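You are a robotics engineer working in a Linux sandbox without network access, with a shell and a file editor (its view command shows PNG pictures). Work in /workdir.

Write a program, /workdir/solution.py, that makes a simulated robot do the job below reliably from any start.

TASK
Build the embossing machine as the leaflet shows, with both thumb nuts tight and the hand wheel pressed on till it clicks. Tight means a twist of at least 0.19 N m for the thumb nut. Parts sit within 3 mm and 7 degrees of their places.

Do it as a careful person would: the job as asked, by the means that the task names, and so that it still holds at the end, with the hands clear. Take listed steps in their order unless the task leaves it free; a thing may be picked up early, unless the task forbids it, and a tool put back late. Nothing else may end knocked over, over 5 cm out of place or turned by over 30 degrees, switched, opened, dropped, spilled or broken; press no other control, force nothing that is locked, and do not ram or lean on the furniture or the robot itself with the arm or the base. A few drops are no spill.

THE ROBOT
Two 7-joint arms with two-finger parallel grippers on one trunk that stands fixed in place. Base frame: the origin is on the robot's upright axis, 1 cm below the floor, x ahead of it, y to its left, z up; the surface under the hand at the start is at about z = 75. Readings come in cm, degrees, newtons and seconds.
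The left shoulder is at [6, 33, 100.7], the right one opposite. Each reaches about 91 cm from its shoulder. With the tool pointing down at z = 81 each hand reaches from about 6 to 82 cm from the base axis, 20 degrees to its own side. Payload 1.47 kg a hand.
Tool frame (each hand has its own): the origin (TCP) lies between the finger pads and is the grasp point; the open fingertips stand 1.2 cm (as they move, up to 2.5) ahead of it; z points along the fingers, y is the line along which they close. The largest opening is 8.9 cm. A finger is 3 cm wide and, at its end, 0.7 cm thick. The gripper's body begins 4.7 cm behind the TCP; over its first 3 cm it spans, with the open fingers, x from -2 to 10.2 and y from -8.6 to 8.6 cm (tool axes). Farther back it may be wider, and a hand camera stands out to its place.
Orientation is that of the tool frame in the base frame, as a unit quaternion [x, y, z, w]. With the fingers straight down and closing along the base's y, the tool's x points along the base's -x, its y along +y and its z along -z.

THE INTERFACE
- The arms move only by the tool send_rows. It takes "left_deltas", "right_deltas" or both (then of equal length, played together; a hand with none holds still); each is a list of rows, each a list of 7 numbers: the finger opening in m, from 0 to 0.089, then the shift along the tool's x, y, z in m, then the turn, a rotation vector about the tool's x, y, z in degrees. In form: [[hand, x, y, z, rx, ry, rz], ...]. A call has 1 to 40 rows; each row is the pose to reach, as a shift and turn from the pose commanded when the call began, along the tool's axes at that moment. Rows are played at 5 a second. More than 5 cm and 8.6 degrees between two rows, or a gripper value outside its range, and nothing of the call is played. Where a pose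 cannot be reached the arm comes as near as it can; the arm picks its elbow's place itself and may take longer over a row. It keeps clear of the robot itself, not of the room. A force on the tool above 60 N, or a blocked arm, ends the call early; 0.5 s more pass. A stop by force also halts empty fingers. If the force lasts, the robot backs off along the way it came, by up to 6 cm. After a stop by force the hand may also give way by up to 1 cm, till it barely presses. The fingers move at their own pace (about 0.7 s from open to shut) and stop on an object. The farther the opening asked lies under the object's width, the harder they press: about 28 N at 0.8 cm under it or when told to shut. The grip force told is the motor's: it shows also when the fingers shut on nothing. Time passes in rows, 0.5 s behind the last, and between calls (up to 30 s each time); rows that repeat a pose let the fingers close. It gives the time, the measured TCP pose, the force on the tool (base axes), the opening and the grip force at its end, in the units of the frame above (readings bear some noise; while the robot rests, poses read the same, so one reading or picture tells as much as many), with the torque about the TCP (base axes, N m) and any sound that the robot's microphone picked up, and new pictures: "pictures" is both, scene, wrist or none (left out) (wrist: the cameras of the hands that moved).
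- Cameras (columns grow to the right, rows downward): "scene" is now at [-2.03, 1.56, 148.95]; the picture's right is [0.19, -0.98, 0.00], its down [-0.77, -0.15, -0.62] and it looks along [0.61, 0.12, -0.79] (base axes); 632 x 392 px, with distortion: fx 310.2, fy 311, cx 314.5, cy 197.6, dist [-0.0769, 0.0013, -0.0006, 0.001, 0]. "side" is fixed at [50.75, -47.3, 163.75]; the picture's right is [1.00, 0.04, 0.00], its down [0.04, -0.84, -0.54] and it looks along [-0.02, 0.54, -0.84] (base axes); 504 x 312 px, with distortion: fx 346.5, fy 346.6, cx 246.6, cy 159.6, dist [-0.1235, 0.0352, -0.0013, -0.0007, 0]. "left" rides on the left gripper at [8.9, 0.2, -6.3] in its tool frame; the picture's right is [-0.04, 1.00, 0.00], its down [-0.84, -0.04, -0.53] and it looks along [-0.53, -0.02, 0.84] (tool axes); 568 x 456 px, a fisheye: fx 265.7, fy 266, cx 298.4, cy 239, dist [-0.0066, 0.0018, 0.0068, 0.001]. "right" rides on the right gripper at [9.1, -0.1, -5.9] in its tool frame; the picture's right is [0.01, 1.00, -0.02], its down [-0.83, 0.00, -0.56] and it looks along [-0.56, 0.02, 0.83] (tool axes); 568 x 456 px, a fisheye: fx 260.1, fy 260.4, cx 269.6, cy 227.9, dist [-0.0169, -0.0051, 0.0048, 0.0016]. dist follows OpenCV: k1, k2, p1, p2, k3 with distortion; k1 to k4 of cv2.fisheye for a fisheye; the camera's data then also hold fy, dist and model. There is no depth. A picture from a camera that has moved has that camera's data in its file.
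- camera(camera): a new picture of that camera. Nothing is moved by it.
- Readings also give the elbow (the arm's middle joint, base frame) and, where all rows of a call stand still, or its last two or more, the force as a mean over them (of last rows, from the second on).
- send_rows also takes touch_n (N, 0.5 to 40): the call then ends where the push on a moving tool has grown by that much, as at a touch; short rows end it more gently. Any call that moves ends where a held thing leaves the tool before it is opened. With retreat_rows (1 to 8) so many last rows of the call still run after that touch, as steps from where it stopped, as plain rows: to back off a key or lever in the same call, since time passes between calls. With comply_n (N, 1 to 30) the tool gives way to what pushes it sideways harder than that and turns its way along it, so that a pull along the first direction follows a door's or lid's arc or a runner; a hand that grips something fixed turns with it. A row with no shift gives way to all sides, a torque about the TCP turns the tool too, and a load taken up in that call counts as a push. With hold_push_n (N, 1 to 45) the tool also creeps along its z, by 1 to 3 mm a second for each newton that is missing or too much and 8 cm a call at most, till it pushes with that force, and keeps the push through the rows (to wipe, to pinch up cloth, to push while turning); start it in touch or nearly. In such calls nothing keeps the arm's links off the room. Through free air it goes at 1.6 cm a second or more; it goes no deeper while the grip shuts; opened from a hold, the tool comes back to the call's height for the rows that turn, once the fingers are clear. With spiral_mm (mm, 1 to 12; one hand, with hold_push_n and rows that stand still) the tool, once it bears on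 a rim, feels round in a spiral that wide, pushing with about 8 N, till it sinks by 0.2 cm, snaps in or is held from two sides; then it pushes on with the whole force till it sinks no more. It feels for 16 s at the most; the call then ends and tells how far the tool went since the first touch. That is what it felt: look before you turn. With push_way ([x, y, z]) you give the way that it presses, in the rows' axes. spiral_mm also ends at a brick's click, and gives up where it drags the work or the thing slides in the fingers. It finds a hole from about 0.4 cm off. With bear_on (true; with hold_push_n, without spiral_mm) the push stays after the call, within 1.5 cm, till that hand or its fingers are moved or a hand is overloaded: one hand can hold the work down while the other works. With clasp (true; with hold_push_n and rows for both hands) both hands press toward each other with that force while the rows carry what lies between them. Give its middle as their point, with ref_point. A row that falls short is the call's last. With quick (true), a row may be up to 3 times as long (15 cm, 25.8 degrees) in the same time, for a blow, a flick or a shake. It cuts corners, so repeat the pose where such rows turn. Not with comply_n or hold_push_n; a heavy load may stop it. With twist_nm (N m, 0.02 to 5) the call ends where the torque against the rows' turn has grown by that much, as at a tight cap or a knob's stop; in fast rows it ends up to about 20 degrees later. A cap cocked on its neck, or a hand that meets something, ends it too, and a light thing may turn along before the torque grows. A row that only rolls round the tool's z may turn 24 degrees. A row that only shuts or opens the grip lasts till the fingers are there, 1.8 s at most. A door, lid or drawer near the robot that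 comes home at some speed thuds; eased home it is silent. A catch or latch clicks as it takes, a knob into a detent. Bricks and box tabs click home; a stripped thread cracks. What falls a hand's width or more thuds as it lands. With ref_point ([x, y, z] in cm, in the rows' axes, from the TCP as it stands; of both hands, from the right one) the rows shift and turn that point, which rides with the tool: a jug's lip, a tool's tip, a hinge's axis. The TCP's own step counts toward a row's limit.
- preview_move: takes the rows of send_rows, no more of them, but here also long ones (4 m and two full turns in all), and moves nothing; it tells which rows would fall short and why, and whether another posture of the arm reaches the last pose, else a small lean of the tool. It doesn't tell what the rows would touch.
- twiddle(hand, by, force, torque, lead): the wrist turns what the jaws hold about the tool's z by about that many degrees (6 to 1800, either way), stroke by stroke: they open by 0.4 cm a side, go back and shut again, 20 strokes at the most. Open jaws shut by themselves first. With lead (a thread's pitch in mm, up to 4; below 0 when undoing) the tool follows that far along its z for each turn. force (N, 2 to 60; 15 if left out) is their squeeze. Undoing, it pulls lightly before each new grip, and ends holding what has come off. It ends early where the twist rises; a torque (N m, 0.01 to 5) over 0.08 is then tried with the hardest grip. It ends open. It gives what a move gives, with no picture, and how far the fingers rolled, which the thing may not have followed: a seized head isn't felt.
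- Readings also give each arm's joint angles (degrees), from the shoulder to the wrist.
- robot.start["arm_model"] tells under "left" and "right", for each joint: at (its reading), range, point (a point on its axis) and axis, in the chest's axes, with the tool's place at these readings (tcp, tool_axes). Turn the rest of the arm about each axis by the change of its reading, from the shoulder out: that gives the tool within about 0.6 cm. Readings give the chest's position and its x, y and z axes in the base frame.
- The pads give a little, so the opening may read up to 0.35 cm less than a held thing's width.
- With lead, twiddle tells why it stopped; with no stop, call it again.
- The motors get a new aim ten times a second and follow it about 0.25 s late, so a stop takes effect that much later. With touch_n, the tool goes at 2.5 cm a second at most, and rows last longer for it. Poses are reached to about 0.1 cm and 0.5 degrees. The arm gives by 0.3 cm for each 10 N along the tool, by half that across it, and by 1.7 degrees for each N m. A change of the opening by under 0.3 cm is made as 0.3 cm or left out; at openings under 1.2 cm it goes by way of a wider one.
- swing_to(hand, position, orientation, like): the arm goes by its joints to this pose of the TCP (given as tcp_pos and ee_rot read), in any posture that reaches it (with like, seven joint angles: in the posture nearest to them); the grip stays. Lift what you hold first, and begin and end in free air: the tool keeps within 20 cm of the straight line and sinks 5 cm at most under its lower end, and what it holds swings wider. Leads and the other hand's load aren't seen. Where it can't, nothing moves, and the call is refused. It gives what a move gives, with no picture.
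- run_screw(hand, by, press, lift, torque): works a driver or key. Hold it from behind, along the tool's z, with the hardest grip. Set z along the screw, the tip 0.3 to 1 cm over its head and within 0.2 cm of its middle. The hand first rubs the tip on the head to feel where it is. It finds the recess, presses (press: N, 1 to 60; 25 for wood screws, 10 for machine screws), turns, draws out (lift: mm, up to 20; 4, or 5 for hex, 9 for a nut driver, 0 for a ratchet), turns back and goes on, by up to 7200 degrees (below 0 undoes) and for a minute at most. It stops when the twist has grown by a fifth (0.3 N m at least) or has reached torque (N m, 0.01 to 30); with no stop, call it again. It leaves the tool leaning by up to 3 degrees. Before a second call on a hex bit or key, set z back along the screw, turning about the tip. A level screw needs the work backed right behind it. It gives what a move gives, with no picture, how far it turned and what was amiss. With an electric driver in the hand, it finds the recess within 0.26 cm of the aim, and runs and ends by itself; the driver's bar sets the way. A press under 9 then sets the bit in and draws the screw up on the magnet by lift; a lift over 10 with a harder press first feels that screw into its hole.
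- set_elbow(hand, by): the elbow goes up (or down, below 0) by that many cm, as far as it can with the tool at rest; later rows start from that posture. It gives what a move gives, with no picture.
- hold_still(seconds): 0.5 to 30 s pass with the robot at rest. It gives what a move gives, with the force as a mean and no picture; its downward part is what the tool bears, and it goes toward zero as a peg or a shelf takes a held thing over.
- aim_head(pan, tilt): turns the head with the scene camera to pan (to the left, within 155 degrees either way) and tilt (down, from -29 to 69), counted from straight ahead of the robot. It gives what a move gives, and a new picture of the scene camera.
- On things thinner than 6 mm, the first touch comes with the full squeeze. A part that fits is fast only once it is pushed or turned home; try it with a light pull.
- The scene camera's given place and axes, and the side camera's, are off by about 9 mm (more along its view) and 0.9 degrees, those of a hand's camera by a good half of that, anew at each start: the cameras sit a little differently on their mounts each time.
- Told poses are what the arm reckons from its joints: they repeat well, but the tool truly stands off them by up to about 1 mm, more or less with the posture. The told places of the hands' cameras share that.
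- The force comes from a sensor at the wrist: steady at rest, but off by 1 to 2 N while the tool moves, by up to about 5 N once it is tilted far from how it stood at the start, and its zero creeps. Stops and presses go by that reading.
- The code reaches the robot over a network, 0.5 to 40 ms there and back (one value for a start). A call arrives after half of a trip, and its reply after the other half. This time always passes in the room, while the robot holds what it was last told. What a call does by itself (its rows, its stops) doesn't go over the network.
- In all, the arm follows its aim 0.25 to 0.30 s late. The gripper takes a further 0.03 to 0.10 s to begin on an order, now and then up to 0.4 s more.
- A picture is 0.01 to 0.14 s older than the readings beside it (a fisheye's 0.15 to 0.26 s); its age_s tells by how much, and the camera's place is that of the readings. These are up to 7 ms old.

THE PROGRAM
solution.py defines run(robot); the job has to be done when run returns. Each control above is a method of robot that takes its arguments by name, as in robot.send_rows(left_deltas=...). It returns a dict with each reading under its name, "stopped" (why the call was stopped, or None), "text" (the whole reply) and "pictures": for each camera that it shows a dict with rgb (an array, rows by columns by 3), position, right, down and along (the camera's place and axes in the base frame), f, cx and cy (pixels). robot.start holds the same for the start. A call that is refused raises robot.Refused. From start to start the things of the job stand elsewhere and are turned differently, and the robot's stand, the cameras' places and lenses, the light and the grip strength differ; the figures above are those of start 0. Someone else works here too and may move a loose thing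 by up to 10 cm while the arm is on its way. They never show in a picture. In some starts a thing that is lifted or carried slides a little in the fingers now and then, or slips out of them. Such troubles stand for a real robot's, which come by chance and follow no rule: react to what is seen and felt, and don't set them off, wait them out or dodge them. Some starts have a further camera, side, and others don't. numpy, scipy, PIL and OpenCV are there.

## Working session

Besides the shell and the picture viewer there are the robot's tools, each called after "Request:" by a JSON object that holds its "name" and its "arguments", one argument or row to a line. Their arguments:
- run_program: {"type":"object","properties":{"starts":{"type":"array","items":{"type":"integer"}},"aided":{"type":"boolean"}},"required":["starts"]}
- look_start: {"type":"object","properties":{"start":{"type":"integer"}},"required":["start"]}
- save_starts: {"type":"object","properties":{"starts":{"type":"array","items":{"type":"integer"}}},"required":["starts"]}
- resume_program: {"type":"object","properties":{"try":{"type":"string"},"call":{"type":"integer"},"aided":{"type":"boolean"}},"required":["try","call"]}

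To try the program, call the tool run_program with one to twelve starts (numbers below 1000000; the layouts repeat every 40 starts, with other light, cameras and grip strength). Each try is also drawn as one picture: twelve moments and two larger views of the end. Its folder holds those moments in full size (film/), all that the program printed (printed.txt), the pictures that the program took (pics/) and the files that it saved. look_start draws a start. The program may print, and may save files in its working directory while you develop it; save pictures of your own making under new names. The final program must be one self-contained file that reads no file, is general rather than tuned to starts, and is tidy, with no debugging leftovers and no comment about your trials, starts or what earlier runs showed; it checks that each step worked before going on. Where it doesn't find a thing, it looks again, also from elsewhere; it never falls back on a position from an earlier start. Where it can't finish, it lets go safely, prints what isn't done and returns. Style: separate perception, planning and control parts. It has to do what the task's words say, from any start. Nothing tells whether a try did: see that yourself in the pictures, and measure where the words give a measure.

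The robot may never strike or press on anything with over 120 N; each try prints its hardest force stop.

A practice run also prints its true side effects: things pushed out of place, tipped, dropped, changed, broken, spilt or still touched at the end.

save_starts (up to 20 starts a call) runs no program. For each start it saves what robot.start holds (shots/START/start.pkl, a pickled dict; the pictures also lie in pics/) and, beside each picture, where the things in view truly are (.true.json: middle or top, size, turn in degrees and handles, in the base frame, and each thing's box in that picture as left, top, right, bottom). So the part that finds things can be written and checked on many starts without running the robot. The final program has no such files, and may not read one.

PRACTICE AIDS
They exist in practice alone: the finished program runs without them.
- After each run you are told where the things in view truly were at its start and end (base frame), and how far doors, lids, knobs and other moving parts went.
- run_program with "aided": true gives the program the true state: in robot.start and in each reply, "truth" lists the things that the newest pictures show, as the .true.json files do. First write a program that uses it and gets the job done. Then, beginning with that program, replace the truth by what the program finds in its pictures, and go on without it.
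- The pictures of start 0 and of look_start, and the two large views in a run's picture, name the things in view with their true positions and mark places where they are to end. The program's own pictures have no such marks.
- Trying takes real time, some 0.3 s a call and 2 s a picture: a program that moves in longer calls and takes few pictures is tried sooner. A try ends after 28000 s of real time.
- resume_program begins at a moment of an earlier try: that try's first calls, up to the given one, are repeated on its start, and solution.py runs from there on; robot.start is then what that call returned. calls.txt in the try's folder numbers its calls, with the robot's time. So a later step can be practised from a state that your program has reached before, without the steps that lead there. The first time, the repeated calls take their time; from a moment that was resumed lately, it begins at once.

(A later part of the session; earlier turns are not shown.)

```bash
cd /workdir && cat src/a_geometry.py src/b_shapes.py
```

```text
"""Builds the embossing machine from its kit, in the order of the leaflet.

Lengths are in cm, angles in degrees, poses are 4 x 4 matrices in the base frame.
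The machine's own axes: x along the rollers from the gears to the hand wheel, y along the feed, z up.
"""
import copy
import itertools
from collections import namedtuple
from functools import lru_cache

import cv2
import numpy as np
from scipy import ndimage
from scipy.spatial import ConvexHull, KDTree
from scipy.spatial.transform import Rotation

# =====================================================================================================
# Geometry: poses, solids and the shapes of the kit
# =====================================================================================================

inv = np.linalg.inv
norm = np.linalg.norm


def shift(x=0.0, y=0.0, z=0.0):
    pose = np.eye(4)
    pose[:3, 3] = x, y, z
    return pose


def turn(axis, degrees):
    i, j = {"x": (1, 2), "y": (2, 0), "z": (0, 1)}[axis]
    c, s = np.cos(np.radians(degrees)), np.sin(np.radians(degrees))
    pose = np.eye(4)
    pose[i, i], pose[i, j], pose[j, i], pose[j, j] = c, -s, s, c
    return pose


def from_step(step):
    """The pose of a shift and a rotation vector."""
    pose = shift(*step[:3])
    pose[:3, :3] = cv2.Rodrigues(np.radians(np.asarray(step[3:6], float)))[0]
    return pose


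def to_step(pose):
    return np.r_[pose[:3, 3], Rotation.from_matrix(pose[:3, :3]).as_rotvec(degrees=True)]


def gap(a, b):
    """Distance and angle between two poses."""
    step = to_step(inv(a) @ b)
    return norm(step[:3]), norm(step[3:])


def between(a, b, share):
    return a @ from_step(share * to_step(inv(a) @ b))


def carry(pose, points):
    return np.asarray(points, float) @ pose[:3, :3].T + pose[:3, 3]


def heading(pose):
    return np.degrees(np.arctan2(pose[1, 0], pose[0, 0]))


def tilt(pose):
    """The angle of the pose's z from the vertical, up or down."""
    return np.degrees(np.arccos(min(abs(pose[2, 2]), 1.0)))


def wrap(degrees, period=360.0):
    return (degrees + period / 2) % period - period / 2


def unit(vectors):
    return vectors / (norm(vectors, axis=-1, keepdims=True) + 1e-12)


def box(xs, ys, zs):
    return np.array(list(itertools.product(xs, ys, zs)), float)


def lathe(axis, profile, centre=(0.0, 0.0), sides=24):
    """Corners of a convex solid of revolution; the profile lists (place along the axis, radius)."""
    angles = 2 * np.pi * np.arange(sides) / sides
    rings = np.array([(h, centre[0] + r * np.cos(a), centre[1] + r * np.sin(a)) for h, r in profile for a in angles])
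    return rings if axis == "x" else rings[:, [1, 2, 0]]


class Shape:
    """A union of convex solids, with points along its edges for matching against pictures."""

    def __init__(self, solids, spacing, holes=()):
        self.solids, self.holes = solids, holes
        self.corners = np.vstack(solids)
        self.low, self.high = self.corners.min(0), self.corners.max(0)
        self.middle, self.radius = (self.low + self.high) / 2, norm(self.high - self.low) / 2
        hulls = [ConvexHull(corners) for corners in solids]
        faces = [np.unique(hull.equations.round(6), axis=0) for hull in hulls]
        self.faces = np.vstack(faces).astype(np.float32)
        self.first_face = np.cumsum([0] + [len(f) for f in faces[:-1]])
        edges = np.vstack([self._edge_points(hull, spacing) for hull in hulls])
        edges = np.vstack([edges[self._is_crease(edges)]] + [self._rim_points(*hole) for hole in holes])
        self.points, self.tangents, self.side_a, self.side_b = edges.transpose(1, 0, 2)
        self.sharp = (self.side_a * self.side_b).sum(1) < np.cos(np.radians(40))
        self.watched = np.ones(len(self.points), bool)
        surface = np.vstack([self.corners, self.points])
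        self.probes = surface[np.unique(np.floor(surface / 0.45), axis=0, return_index=True)[1]]

    @staticmethod
    def _edge_points(hull, spacing):
        rows = []
        for face, (corners, neighbours) in enumerate(zip(hull.simplices, hull.neighbors)):
            for k, other in enumerate(neighbours):
                side_a, side_b = hull.equations[face, :3], hull.equations[other, :3]
                if other > face and side_a @ side_b < 0.9999:
                    a, b = hull.points[np.delete(corners, k)]
                    count = max(1, round(norm(b - a) / spacing))
                    rows += [(a + (b - a) * (i + 0.5) / count, unit(b - a), side_a, side_b) for i in range(count)]
        return np.array(rows)

    def _is_crease(self, edges):
        """False for edges that are buried, or that are only the seam of two solids in a flat face."""
        points, tangents, side = edges[:, 0], edges[:, 1], edges[:, 2]
        across = np.cross(tangents, side)
        filled = sum(self.distance(points + 0.02 * (np.cos(a) * side + np.sin(a) * across)) < 1e-4
                     for a in np.radians([-95, -85, 0, 85, 95, 180]))
        return (filled < 3) | (filled == 4) | (filled == 5)

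    @staticmethod
    def _rim_points(centre, radius):
        up = np.array([0.0, 0.0, 1.0])
        spokes = [np.array([np.cos(a), np.sin(a), 0.0]) for a in np.arange(16) * np.pi / 8]
        return np.array([(centre + radius * spoke, np.cross(up, spoke), up, up - spoke) for spoke in spokes]) \
            / np.array([1, 1, 1, np.sqrt(2)])[:, None]

    def distance(self, points):
        """How far points lie outside the shape at least; below zero inside."""
        heights = points.astype(np.float32) @ self.faces[:, :3].T + self.faces[:, 3]
        return np.maximum.reduceat(heights, self.first_face, axis=1).min(1)

    def blocks(self, points, eye):
        """Whether the shape lies between each point and the eye."""
        near = points.astype(np.float32) @ self.faces[:, :3].T + self.faces[:, 3]
        far = self.faces[:, :3] @ eye.astype(np.float32) + self.faces[:, 3]
        with np.errstate(divide="ignore", invalid="ignore"):
            crossing = near / (near - far)
        enter = np.maximum.reduceat(np.where(near > 0, np.where(far > 0, 2, crossing), 0), self.first_face, axis=1)
        leave = np.minimum.reduceat(np.where((near <= 0) & (far > 0), crossing, 1), self.first_face, axis=1)
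        return (enter < leave).any(1)

    def edges_seen(self, eye):
        """Indices of the edge points that show from the eye."""
        toward = eye - self.points
        front_a, front_b = (toward * self.side_a).sum(1) > 0, (toward * self.side_b).sum(1) > 0
        index = np.flatnonzero(self.watched & np.where(self.sharp, front_a | front_b, front_a ^ front_b))
        lifted = self.points[index] + 0.03 * unit(toward[index]) + 0.003 * (self.side_a + self.side_b)[index]
        return index[~self.blocks(lifted, eye)]


class Body:
    """A shape at a place in the room."""

    def __init__(self, kind, pose, scale=1.0, shape=None):
        self.kind, self.pose, self.scale = kind, pose, scale
        self.shape = shape or kit_shape(kind)

    def at(self, pose):
        return Body(self.kind, pose, self.scale, self.shape)

    @property
    def placement(self):
        return self.pose @ np.diag([self.scale] * 3 + [1.0])

    @property
    def middle(self):
        return carry(self.placement, self.shape.middle)

    @property
    def radius(self):
        return self.scale * self.shape.radius

    @property
    def probes(self):
        return carry(self.placement, self.shape.probes)

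    def distance(self, points):
        return self.scale * self.shape.distance(carry(inv(self.placement), points))

    def blocks(self, points, eye):
        back = inv(self.placement)
        return self.shape.blocks(carry(back, points), carry(back, eye))


def set_on(body, spot, axes):
    """The pose with these axes in which the body stands over the spot and touches its level."""
    turned = body.at(axes)
    return shift(*spot - np.r_[turned.middle[:2], carry(turned.placement, body.shape.corners)[:, 2].min()]) @ axes


# The kit's measures at scale 1. The scale itself is measured in the pictures.
DECK, UPRIGHT_IN, UPRIGHT_OUT, SLOT_FOOT, UPRIGHT_TOP, STUD_TOP = 1.62, 5.0, 5.8, 3.95, 10.0, 11.8
STUD, HANDLE = np.array([5.4, 1.7]), np.array([2.73, 0.62])
POCKET_Y = 5.4
NUT_FLAT = 45
BOARD = 0.6
JOURNAL, BLOCK_HEIGHT, BRIDGE_PLATE, NUT_HEIGHT, NUT_WIDTH = 1.0, 1.95, 0.55, 1.5, 2.5
LONG_SHAFT_END, SHORT_SHAFT_END, HUB_END = 8.2, 6.75, -2.25
BLOCK_SEAT, FLANGE_FACE, GEAR_FACE = 5.125, -0.175, 6.62
ROLLER_BOARD_KINDS = ("long roller", "short roller", "bridge")
COLOURS = {"frame": "purple", "wheel": "purple", "block": "brass", "nut": "dark", "roller board": "dark",
           "fittings board": "dark", "bridge": "white", "platform": "white"}
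# Eight points that look dark, then eight that look lighter.
DARK_MARKS = {"nut": lathe("z", ((NUT_HEIGHT, 0.1), (NUT_HEIGHT, 0.75)), sides=8),
              **dict.fromkeys(("long roller", "short roller"), lathe("x", ((-6.27, 1.1), (6.3, 0.25)), sides=8))}
# The ways in which a part can lie on level ground, the upright one first.
RESTS = {"block": [np.eye(4), turn("y", -90), turn("y", 90), turn("y", 25.6) @ turn("x", 90)],
         "nut": [np.eye(4), turn("x", 90)],
         "platform": [np.eye(4), turn("x", 90), turn("y", 90), turn("x", 180)],
         "bridge": [np.eye(4), turn("x", 139)],
         "wheel": [np.eye(4), turn("y", -39), turn("y", -90), turn("y", 113)],
         **dict.fromkeys(("long roller", "short roller"), [np.eye(4)])}


def frame_solids():
    solids = [box((-7.15, 7.15), (-8.66, 8.66), (0.0, DECK))]
    prong = ((0.55, SLOT_FOOT), (2.6, SLOT_FOOT), (2.6, UPRIGHT_TOP), (0.75, UPRIGHT_TOP), (0.55, UPRIGHT_TOP - 0.42))
    for a in (-1, 1):
        upright, rim = (a * UPRIGHT_IN, a * UPRIGHT_OUT), (DECK, DECK + 0.55)
        solids.append(box(upright, (-2.6, 2.6), (DECK, SLOT_FOOT)))
        solids.append(lathe("z", ((UPRIGHT_TOP, 0.3), (STUD_TOP - 0.2, 0.3), (STUD_TOP, 0.12)), a * STUD, 12))
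        for b in (-1, 1):
            solids.append(np.array([(x, b * y, z) for x in upright for y, z in prong]))
            solids.append(box((b * 4.08, b * 4.38), a * POCKET_Y + np.array([-2.58, 2.58]), rim))
            solids.append(box((-4.38, 4.38), a * POCKET_Y + b * np.array([2.58, 2.88]), rim))
    return solids


def roller_solids(shaft_end):
    pieces = ((-4.39, 4.39, 1.3, 32), (-6.75, shaft_end, 0.5, 16), (-GEAR_FACE, -5.92, 1.5, 20), (6.04, 6.62, 0.7, 20))
    return [lathe("x", ((a, radius), (b, radius)), sides=sides) for a, b, radius, sides in pieces]


def wheel_solids():
    return [lathe("x", ((HUB_END, 1.0), (-0.5, 1.0))),
            lathe("x", ((-0.5, 2.4), (-0.3, 2.6), (0.5, 2.6), (0.7, 2.4)), sides=36),
            lathe("x", ((0.7, 0.47), (2.23, 0.47)), (0.0, -1.82), 12)]


def roller_board_solids():
    cradles = [box((x - 0.4, x + 0.4), (y + side * 1.2, y + side * 1.8), (BOARD, 2.2))
               for x in (-3.4, 3.4) for y in (-7.55, -0.9) for side in (-1, 1)]
    rails = [box((x - 0.4, x + 0.4), (4.1, 9.1), (BOARD, 1.4)) for x in (-3.0, 3.0)]
    return [box((-9.0, 9.0), (-11.0, 11.0), (0.05, BOARD))] + cradles + rails


def fittings_board_solids():
    pegs = [lathe("z", ((BOARD, 0.24), (1.4, 0.24)), (x, -4.0), 12) for x in (2.5, 7.5)]
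    return [box((-10.5, 10.5), (-11.0, 11.0), (0.05, BOARD)), box((-8.6, -7.85), (-4.5, -2.5), (BOARD, 5.2))] + pegs


@lru_cache(None)
def kit_shape(kind):
    if kind == "bridge":
        solids = [box((-6.6, 6.6), (-2.7, 2.7), (0, BRIDGE_PLATE)), box(*zip(-HANDLE, HANDLE), (BRIDGE_PLATE, 2.38))]
        return Shape(solids, 0.25, [(np.r_[a * STUD, BRIDGE_PLATE], 0.35) for a in (-1, 1)])
    if kind == "nut":
        solid = carry(turn("z", NUT_FLAT / 2), lathe("z", ((0, 1.35), (NUT_HEIGHT, 1.35)), sides=360 // NUT_FLAT))
        return Shape([solid], 0.15, [(np.r_[0, 0, NUT_HEIGHT], 0.33)])
    if kind == "shaft end":
        shape = Shape([lathe("x", ((SHORT_SHAFT_END, 0.5), (LONG_SHAFT_END, 0.5)), sides=16)], 0.1)
        shape.sharp[:] = False
        shape.watched = shape.points[:, 0] > SHORT_SHAFT_END + 0.3
        return shape
    solids, spacing = {
        "frame": (frame_solids(), 0.3),
        "long roller": (roller_solids(LONG_SHAFT_END), 0.25),
        "short roller": (roller_solids(SHORT_SHAFT_END), 0.25),
        "block": ([box((-0.675, -0.18), (-0.89, 0.89), (0.05, 1.9)), box((-0.18, 0.675), (-0.48, 0.48), (0.05, 1.9))], 0.1),
        "platform": ([box((-3.99, 3.99), (-2.48, 2.48), (3.62, 3.97))]
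                     + [box((a * 3.49, a * 3.99), (-2.48, 2.48), (0.05, 3.62)) for a in (-1, 1)], 0.25),
        "wheel": (wheel_solids(), 0.25),
        "roller board": (roller_board_solids(), 0.5),
        "fittings board": (fittings_board_solids(), 0.5),
        "leaflet": ([np.vstack([box((-21, 21), (-9.65, 4.2), (0,)), box((-21, 21), (3.6, 4.2), (26.4,))])], 1.0),
    }[kind]
    return Shape(solids, spacing)


def symmetries(kind, scale):
    """The turns after which a part looks the same."""
    if kind == "block":
        return [np.eye(4), shift(z=BLOCK_HEIGHT * scale) @ turn("x", 180)]
    if kind == "nut":
        return [over @ turn("z", yaw) for over in (np.eye(4), shift(z=NUT_HEIGHT * scale) @ turn("x", 180))
                for yaw in range(0, 360, NUT_FLAT)]
    if kind.endswith("roller"):
        return [turn("x", roll) for roll in range(-30, 31, 15)]
    return [turn("x", roll) for roll in range(0, 360, 30)] if kind == "wheel" else [np.eye(4), turn("z", 180)]


def laid_flat(part, level):
    """The part as it comes to lie on that level, on the face that is nearest to being down."""
    poses = [part.pose @ inv(same) for same in symmetries(part.kind, part.scale)]
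    pose, up = max(((pose, pose[:3, :3] @ rest[2, :3]) for rest in RESTS[part.kind] for pose in poses), key=lambda way: round(way[1][2], 6))
    righting = unit(np.cross(up, (0, 0, 1))) * np.degrees(np.arccos(min(up[2], 1.0)))
    return part.at(set_on(part, np.r_[part.middle[:2], level], from_step(np.r_[0, 0, 0, righting]) @ pose))


def finger_tip(opening):
    """How far the fingertips stand ahead of the TCP; they swing on links 5.5 cm long."""
    return np.sqrt(5.5 ** 2 - (opening / 2 - 0.9) ** 2) - 3.0


@lru_cache(None)
def pads_shape(opening):
    """The outline of the fingers' ends."""
    tip, solids = finger_tip(opening), []
    for side in (-1, 1):
        inner, outer, rib = side * (opening / 2 + np.array([0.02, 0.7, 1.35]))
        solids.append(np.vstack([box((-1.45, 1.45), (inner,), (tip - 3.9, tip - 0.07)),
                                 box((-1.62, 1.62), (outer,), (tip - 3.9, tip - 0.18))]))
        solids.append(box((-0.87, 0.87), ((inner + outer) / 2, rib), (tip - 3.9, tip - 1.15)))
    shape = Shape(solids, 0.12)
    shape.sharp[:] = False
    shape.watched = shape.points[:, 2] > tip - 3.2
    return shape


@lru_cache(None)
def hand_shape(opening, with_camera=True):
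    """Fingers, links, housing, wrist, camera and bracket, in the tool's axes."""
    tip = finger_tip(opening)
    solids = [np.vstack([box((-2.2, 2.2), (-5.0, 5.0), (-4.7,)), box((-3.7, 3.7), (-4.4, 4.4), (-15.0,))]),
              lathe("z", ((-15.0, 4.5), (-30.0, 5.5)), sides=8)]
    if with_camera:
        solids.append(box((7.5, 11.0), (-1.7, 1.7), (-9.2, -4.5)))
        solids.append(np.vstack([box((8.6,), (-0.8, 0.8), (-9.2, -6.0)), box((2.0,), (-0.8, 0.8), (-12.9, -6.0))]))
    for side in (-1, 1):
        def outward(*offsets):
            return side * (opening / 2 + np.array(offsets))
        solids.append(box((-1.52, 1.52), outward(0.0, 0.75), (tip - 4.0, tip)))
        solids.append(box((-0.9, 0.9), outward(0.3, 1.38), (tip - 4.0, tip - 1.05)))
        solids.append(np.vstack([box((-1.55, 1.55), outward(0.45, 1.5), (tip - 3.8,)),
                                 box((-1.55, 1.55), (side * 1.4, side * 2.6), (-7.3,))]))
        solids.append(np.vstack([box((-0.8, 0.8), outward(0.6, 1.4), (tip - 3.8,)),
                                 box((-0.8, 0.8), outward(1.0, 4.6), (tip - 6.4, tip - 7.6))]))
    return Shape(solids, 0.5)
```

```bash
cd /workdir && cat src/g_arm.py src/h_bench.py dev/log.py
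```

```text
# =====================================================================================================
# Control: the arms
# =====================================================================================================

class Trouble(Exception):
    """A step did not go as it should."""


class Link:
    """The robot's controls, keeping the latest readings."""

    def __init__(self, robot):
        self.robot, self.reply, self.clicked = robot, robot.start, False

    def call(self, control, **arguments):
        try:
            reply = getattr(self.robot, control)(**arguments)
        except self.robot.Refused as refusal:
            raise Trouble(f"{control} was refused: {refusal}") from refusal
        if "left_tcp_pos" in reply:
            self.reply = reply
        self.clicked |= any(sound in str(reply.get("heard")) for sound in ("snap", "click"))
        return reply

    def persist(self, title, step, attempts, seconds=900):
        """Tries a step until it goes without trouble, so often and so long at most. Returns whether it did."""
        deadline = self.reply["time"] + seconds
        for _ in range(attempts):
            try:
                step()
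                return True
            except Trouble as trouble:
                note('TROUBLE', trouble)
                print(f"{title}: {trouble}")
            if self.reply["time"] > deadline:
                break
        return False


class Arm:
    """One arm with its gripper and camera."""

    def __init__(self, link, side):
        self.link, self.side = link, side
        chest = shift(*link.reply["chest position"])
        chest[:3, :3] = np.array(link.reply["chest axes"]).T
        self.reach = Reach(link.robot.start["arm_model"][side], chest)
        self.grip = min(self.opening, WIDE_OPEN)
        self.mount_error = np.eye(4)
        self.load, self.load_width = None, 0.0

    def reading(self, name):
        return np.array(self.link.reply[f"{self.side}_{name}"], float)

    @property
    def pose(self):
        pose = shift(*self.reading("tcp_pos"))
        pose[:3, :3] = Rotation.from_quat(self.reading("ee_rot")).as_matrix()
        return pose

    @property
    def joints(self):
        return self.reading("joint angles")

    @property
    def opening(self):
        return float(self.reading("grip_width"))

    @property
    def force(self):
        return self.reading("mean force" if f"{self.side}_mean force" in self.link.reply else "contact_force")

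    @property
    def twist(self):
        """The torque against a forward roll of the tool."""
        return -self.reading("ft_torque") @ self.pose[:3, 2]

    @property
    def held(self):
        """The load, which is kept in the tool's axes, at its place in the room."""
        return self.load.at(self.pose @ self.load.pose)

    def roll_left(self, sense):
        """How far the wrist can still roll about the tool's z, forward (1) or back (-1)."""
        return self.reach.limits[6, 1] - 18 - sense * self.reach.roll_sense * self.joints[6]

    def rows(self, poses):
        steps = [to_step(inv(self.pose) @ pose) for pose in poses]
        return [[min(self.grip / 100, 0.089), *(step[:3] / 100).tolist(), *step[3:].tolist()] for step in steps]

    def send(self, poses, **options):
        return self.link.call("send_rows", **{f"{self.side}_deltas": self.rows(poses)}, **options)

    def follow(self, way, pace=3.0, spin=8.0, rest=0, **options):
        """Moves through the poses, at most so many cm and degrees a row, and rests for some rows."""
        poses = [self.pose]
        for goal in way:
            start, (distance, angle) = poses[-1], gap(poses[-1], goal)
            count = int(max(distance / pace, angle / spin)) + 1
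            poses += [between(start, goal, (k + 1) / count) for k in range(count)]
        poses = poses[1:] + poses[-1:] * rest
        for first in range(0, len(poses), 40):
            distance, angle = gap(self.pose, poses[first])
            if distance > 4.9 or angle > max(spin, 8.0) + 0.5:
                break
            if self.send(poses[first:first + 40], **options)["stopped"]:
                break
        return self.link.reply

    def move(self, pose, **options):
        return self.follow([pose], **options)

    def roll(self, angle, spin, wait=0, **options):
        """Rolls about the tool's z by at most so many degrees a row, after waiting for some rows."""
        angles = np.r_[np.zeros(wait), np.linspace(0, angle, int(np.ceil(abs(angle) / spin)) + 1)[1:], angle]
        return self.send([self.pose @ turn("z", angle) for angle in angles], **options)

        self.grip = float(np.clip(opening, 0.0, WIDE_OPEN))
        return self.send([self.pose] * 2)

    def shut_on(self, width):
        """Grips a thing of that width with the full force. Returns whether it is between the fingers."""
        self.set_grip(width - 1.4)
        return -0.5 < self.opening - width < 0.33

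    def swing(self, pose, posture):
        return self.link.call("swing_to", hand=self.side, position=pose[:3, 3].tolist(), like=posture.tolist(),
                              orientation=Rotation.from_matrix(pose[:3, :3]).as_quat().tolist())

    def travel(self, pose, posture, room, lowest):
        """Goes through free air to the pose, and arrives in about that posture."""
        way = plan_way(self.reach, self.pose, self.joints, pose, posture, room, lowest)
        if way is None:
            raise Trouble(f"the {self.side} arm finds no free way")
        reply = self.follow(way, rest=2)
        distance, angle = gap(self.pose, pose)
        if not reply["stopped"] and (distance > 0.5 or angle > 2 or abs(self.joints - posture)[[2, 6]].max() > 15):
            reply = self.swing(pose, posture)
        distance, angle = gap(self.pose, pose)
        if reply["stopped"] or distance > 1 or angle > 4:
            raise Trouble(f"the {self.side} arm did not arrive: {reply['stopped'] or 'it fell short'}")

    def look(self):
        picture = self.link.call("camera", camera=self.side)["pictures"][self.side]
        view = View(picture, self.pose, self.opening, self.mount_error)
        view.riders += [self.held] if self.load else []
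        return view


# =====================================================================================================
# Control: moving about the table and looking at it
# =====================================================================================================

TOLD_TABLE = 74.5
KIT = {"bridge": 1, "short roller": 2, "platform": 2, "wheel": 1, "block": 4, "nut": 2}


class Bench:
    """Both arms at the table, with what is known of it. One arm works while the other waits aside."""

    def __init__(self, robot):
        self.link = Link(robot)
        self.arms = {side: Arm(self.link, side) for side in ("left", "right")}
        self.world, self.parked = None, set()
        self.trails, self.astray = {}, []

    def other(self, arm):
        return self.arms["left" if arm.side == "right" else "right"]

    def nearest_arm(self, point):
        return min(self.arms.values(), key=lambda arm: norm(point - arm.reach.shoulder))

    def room(self, arm, headroom=0.0):
        """The clearance of the hand and its load, as a function of its pose."""
        other, opening = self.other(arm), max(arm.grip, arm.opening)
        things = [hand_at(other.pose, other.opening)] + (self.world.things() if self.world else [])
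        floor = headroom + (self.world.table if self.world else TOLD_TABLE)
        loads = [arm.load] if arm.load else []
        return lambda pose: clearance([hand_at(pose, opening)] + [load.at(pose @ load.pose) for load in loads], things, floor)

    def travel(self, arm, poses, headroom=0.0):
        """Goes to the first of the poses, in a posture from which the others can be reached."""
        posture, strain = arm.reach.posture(poses)
        if not np.isfinite(strain):
            posture, strain = arm.reach.posture(poses[:1])
        if not np.isfinite(strain):
            raise Trouble(f"the {arm.side} arm does not reach")
        arm.travel(poses[0], posture, self.room(arm, headroom), (self.world.table if self.world else TOLD_TABLE) + 10)

    def park(self, arm):
        if arm not in self.parked:
            place = np.array([32, 42 * np.sign(arm.reach.shoulder[1]), 112])
            yaw = arm.reach.bearing(place) + 180 - arm.reach.roll_sense * np.clip(arm.joints[6], -120, 120)
            self.travel(arm, [shift(*place) @ turn("z", yaw) @ TOOL_DOWN], 0 if self.world else 13)
            self.parked.add(arm)

    def go(self, arm, poses, headroom=0.0):
        self.park(self.other(arm))
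        self.parked.discard(arm)
        self.travel(arm, poses, headroom)

    def views_by(self, arm, target, distances, slant, headroom=4.0, earlier=()):
        """Pictures of the target from different sides, one for each distance from which the hand can look."""
        views = []
        for distance in distances:
            plan = plan_view(arm.reach, arm.joints, target, self.room(arm, headroom), distance,
                             [view.eye for view in list(earlier) + views], slant)
            if plan:
                self.go(arm, plan[:1], headroom)
                views.append(arm.look())
        return views

    def views_of(self, arm, *request):
        """Such pictures by this hand, wide open, or else by the other."""
        for hand in (arm, self.other(arm)):
            if not hand.load:
                hand.grip = WIDE_OPEN
            if views := self.views_by(hand, *request):
                return views
        raise Trouble("the hands find no place to look from")

    def scene_view(self, pan):
        for arm in self.arms.values():
            self.park(arm)
        return View(self.link.call("aim_head", pan=float(pan), tilt=47.0)["pictures"]["scene"])

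    def survey(self):
        """Finds the frame, the leaflet, the boards and the parts."""
        for pan in (0, 25, -25):
            scene = self.scene_view(pan)
            frame, merit = find_frame_roughly(scene, TOLD_TABLE)
            if merit > FRAME_SEEN:
                break
        else:
            raise Trouble("the frame is not to be seen")
        # Until the leaflet is found, the hands keep off the room behind the frame.
        world = self.world = World(frame, Body("leaflet", shift(23) @ shift(*frame.pose[:3, 3]) @ turn("z", -90)))
        frame_views = self.calibrate_hands()
        for pan in np.degrees(np.arctan2(*world.frame.pose[1::-1, 3])) + np.array([0, 12, -12]):
            scene = self.scene_view(pan)
            align_scene(scene, world.frame)
            world.leaflet = find_leaflet([scene] + frame_views, world.frame)[0]
            boards, merit = find_boards(scene, world.frame)
            note('boards', round(merit, 2))
            if merit > BOARD_SEEN:
                world.boards, world.loose, world.edge = boards, [], find_table_edge(scene, boards + [world.frame])
                if self.survey_board(1) and self.survey_board(0):
                    return
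        raise Trouble("the boards with the parts are not to be seen")

    def survey_board(self, n):
        """Looks at a board from close by and finds the parts round it. Returns whether the board is there."""
        world, board = self.world, self.world.boards[n]
        views = self.views_of(self.nearest_arm(board.middle), board.pose[:3, 3], (24, 24, 24), 18, 6.0)
        world.boards[n], merit = refit_board(board, views, [world.frame])
        note('board', round(merit, 2))
        if merit > BOARD_SEEN:
            for kind in KIT:
                if (kind in ROLLER_BOARD_KINDS) == (board.kind == "roller board"):
                    self.register(kind, views, board.pose[:3, 3], 9 if kind == "short roller" else 20)
        return merit > BOARD_SEEN

    def calibrate_hands(self):
        """Looks at the frame with both hands, which tells its place, the kit's scale and the cameras' mounts."""
        world, views_by_hand = self.world, []
        for arm in self.arms.values():
            views = []
            for distance, arm.grip in ((26, WIDE_OPEN), (18, 4.0), (22, WIDE_OPEN)):
                placed = bool(views or views_by_hand)
                views += self.views_by(arm, world.frame.pose[:3, 3] + (0, 0, 4), [distance], 30, 6 if placed else 12, views)
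                if not views:
                    raise Trouble(f"the {arm.side} hand finds no place to look from")
                if not placed:
                    world.frame = self.frame_in(views)
            mount_error = mount_from_pads(views)
            for view in views:
                view.correct(mount_error)
            views_by_hand.append(views)
        frame, support = calibrate(self.frame_in(views_by_hand[0]), views_by_hand)
        if support < 0.55:
            raise Trouble("the frame could not be measured")
        world.frame, world.table = frame, frame.pose[2, 3]
        for arm, views in zip(self.arms.values(), views_by_hand):
            arm.mount_error = views[0].mount_error
        return sum(views_by_hand, [])

    def frame_in(self, views):
        guesses = spun("frame", self.world.frame.pose[:3, 3], 1.0, range(-180, 0, 5))
        return best_few(sweep(guesses, views, grid(12, 0.5, (-1.5, -0.5, 0.5)), 0.7))[0]

    def missing(self, kind):
        kind = search_kind(kind)
        return KIT[kind] - sum(search_kind(part.kind) == kind for part in self.world.loose + self.world.fitted)

    def register(self, kind, views, centre, extent):
        """Takes note of the missing parts of a kind that the views show round the centre."""
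        world, count = self.world, self.missing(kind)
        fits = find_parts(search_kind(kind), RESTS[kind][:1], count, views, centre, extent, world)
        if len(RESTS[kind]) > 1 and sum(merit > PART_SEEN * (1.4 if part.radius < 3 else 1) for part, merit in fits) < count:
            fits = find_parts(kind, RESTS[kind], count, views, centre, extent, world)
        note('found', kind, [(round(float(m), 2), round(tilt(b.pose)), b.middle.round(1).tolist()) for b, m in fits])
        found = [body for body, merit in fits if merit > PART_SEEN]
        if kind.endswith("roller") and found and not any(part.kind == "long roller" for part in world.things()):
            longest, merit = ranked((roller, shaft_end_merit(roller, views, world.things())) for roller in found)[0]
            if merit > 0.2 or len(found) == count:
                found[found.index(longest)] = Body("long roller", longest.pose, longest.scale)
        world.loose += found

    def lose(self, kind, *places):
        """Takes note that a part has gone astray near these places."""
        self.trails[kind] = list(places) + self.trails.get(kind, [])[:4]
        self.astray += [(kind, place) for place in places]

    def look_round(self, kind, place):
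        place = np.r_[place[:2], self.world.table]
        try:
            self.register(kind, self.views_of(self.nearest_arm(place), place, (22, 22, 22), 25, 6.0), place, 15)
        except Trouble as trouble:
            print(f"looking for the {kind}: {trouble}")

    def search(self, kind):
        """Looks for the parts that went astray; then, until one of this kind is known, all over the table."""
        world = self.world
        while self.astray:
            lost, place = self.astray.pop(0)
            if self.missing(lost):
                self.look_round(lost, place)
        places = self.trails.get(kind, []) + [world.boards[kind not in ROLLER_BOARD_KINDS].middle, world.frame.middle]
        further = [place for place in places[0] + grid(90, 18) + (9, 9, 0)
                   if world.inside_edge(place) > -4 and norm((place - self.nearest_arm(place).reach.shoulder)[:2]) < 80]
        for place in places + sorted(further, key=lambda place: norm(place - places[0]))[:10]:
            if not any(part.kind == kind for part in world.loose):
                self.look_round(kind, place)
        if not any(part.kind == kind for part in world.loose):
            raise Trouble(f"no {kind} is to be seen")


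import pickle as _pk, time as _time
np.set_printoptions(precision=2, suppress=True, linewidth=200)
_VIEWS = []
_init = View.__init__
def _logged(self, picture, tool=None, opening=None, mount_error=None):
    _init(self, picture, tool, opening, mount_error)
    p = dict(picture); p['rgb'] = cv2.imencode('.png', np.asarray(picture['rgb'], np.uint8))[1]
    self.number = len(_VIEWS); _VIEWS.append(0)
    with open('views.pkl', 'ab') as f: _pk.dump(dict(picture=p, tool=tool, opening=opening, err=mount_error, tag=_TAG[0], truth=_TRUTH[0], state=_state()), f)
View.__init__ = _logged
_TAG = ['']; _TRUTH = [None]; _N = [0]
_call = Link.call
def _lc(self, control, **a):
    _N[0] += 1
    try: r = _call(self, control, **a)
    except Trouble as e:
        with open('log.txt', 'a') as f: f.write(f'#{_N[0]} {e}\n')
        raise
    if 'truth' in r and r.get('pictures'): _TRUTH[0] = r['truth']
    side = a.get('hand') or a.get('camera') or ('left' if 'left_deltas' in a else 'right')
    if control == 'camera': _TAG[0] = side
    with open('log.txt', 'a') as f:
        o = {k: (round(v, 2) if isinstance(v, float) else v) for k, v in a.items() if not k.endswith('deltas') and k not in ('position', 'orientation', 'like', 'hand')}
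        f.write(f"#{_N[0]} t={r.get('time')} {control} {side} n={len(a.get(side + '_deltas', []))} {o} ")
        if side + '_tcp_pos' in r and control != 'camera':
            f.write(f"p={r[side + '_tcp_pos']} F={r.get(side + '_mean force', r[side + '_contact_force'])} M={r[side + '_ft_torque']} w={r[side + '_grip_width']}/{r[side + '_grip_force']} q={[round(q) for q in r[side + '_joint angles']]}")
        if control == 'camera': f.write(f'view {len(_VIEWS)}')
        extra = [l for l in r['text'].split('\n') if not l.startswith(('left_', 'right_', 'chest', 'head pan', 'time', 'left joints', 'right joints', 'pictures'))]
        f.write(f" {extra if extra else ''}\n")
    return r
Link.call = _lc
def note(*a):
    with open('log.txt', 'a') as f: print('>>', *a, file=f)

_B = [None]; _binit = Bench.__init__
def _bi(self, robot): _binit(self, robot); _B[0] = self
Bench.__init__ = _bi
def _state():
    B = _B[0]; b = lambda x: x and (x.kind, x.pose, x.scale)
    if not B or not B.world: return None
    w = B.world
    return dict(frame=b(w.frame), leaflet=b(w.leaflet), boards=[b(x) for x in w.boards], loose=[b(x) for x in w.loose], built={k: b(x) for k, x in w.built.items()}, edge=w.edge, table=w.table,
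                arms={s: dict(mount_error=a.mount_error, grip=a.grip, load=b(a.load), load_width=getattr(a, 'load_width', 0)) for s, a in B.arms.items()}, parked=[a.side for a in B.parked], model=B.link.robot.start['arm_model'])
def checkpoint(builder, name, *extra):
    note('=====', name, 'call', _N[0], 'cpu', round(_time.process_time()))
    with open(f'state_{_N[0]}.pkl', 'wb') as f: _pk.dump(dict(_state(), extra=extra, name=name), f)
_NM = {'platform': 'feed platform', 'bridge': 'top bridge', 'wheel': 'hand wheel', 'nut': 'thumb nut', 'block': 'bearing block', 'frame': 'embosser frame'}
def off_truth(b):
    T = [t for t in _TRUTH[0] or [] if t['name'] == _NM.get(b.kind, b.kind)]
    if not T: return ''
    t = min(T, key=lambda t: norm(b.middle - t['centre']))
    return f"true-est {(np.array(t['centre']) - b.middle) @ _B[0].world.frame.pose[:3, :3]} yaw {wrap(t['yaw'] - heading(b.pose), 90):.1f} tilt {t['tilt']}"
```

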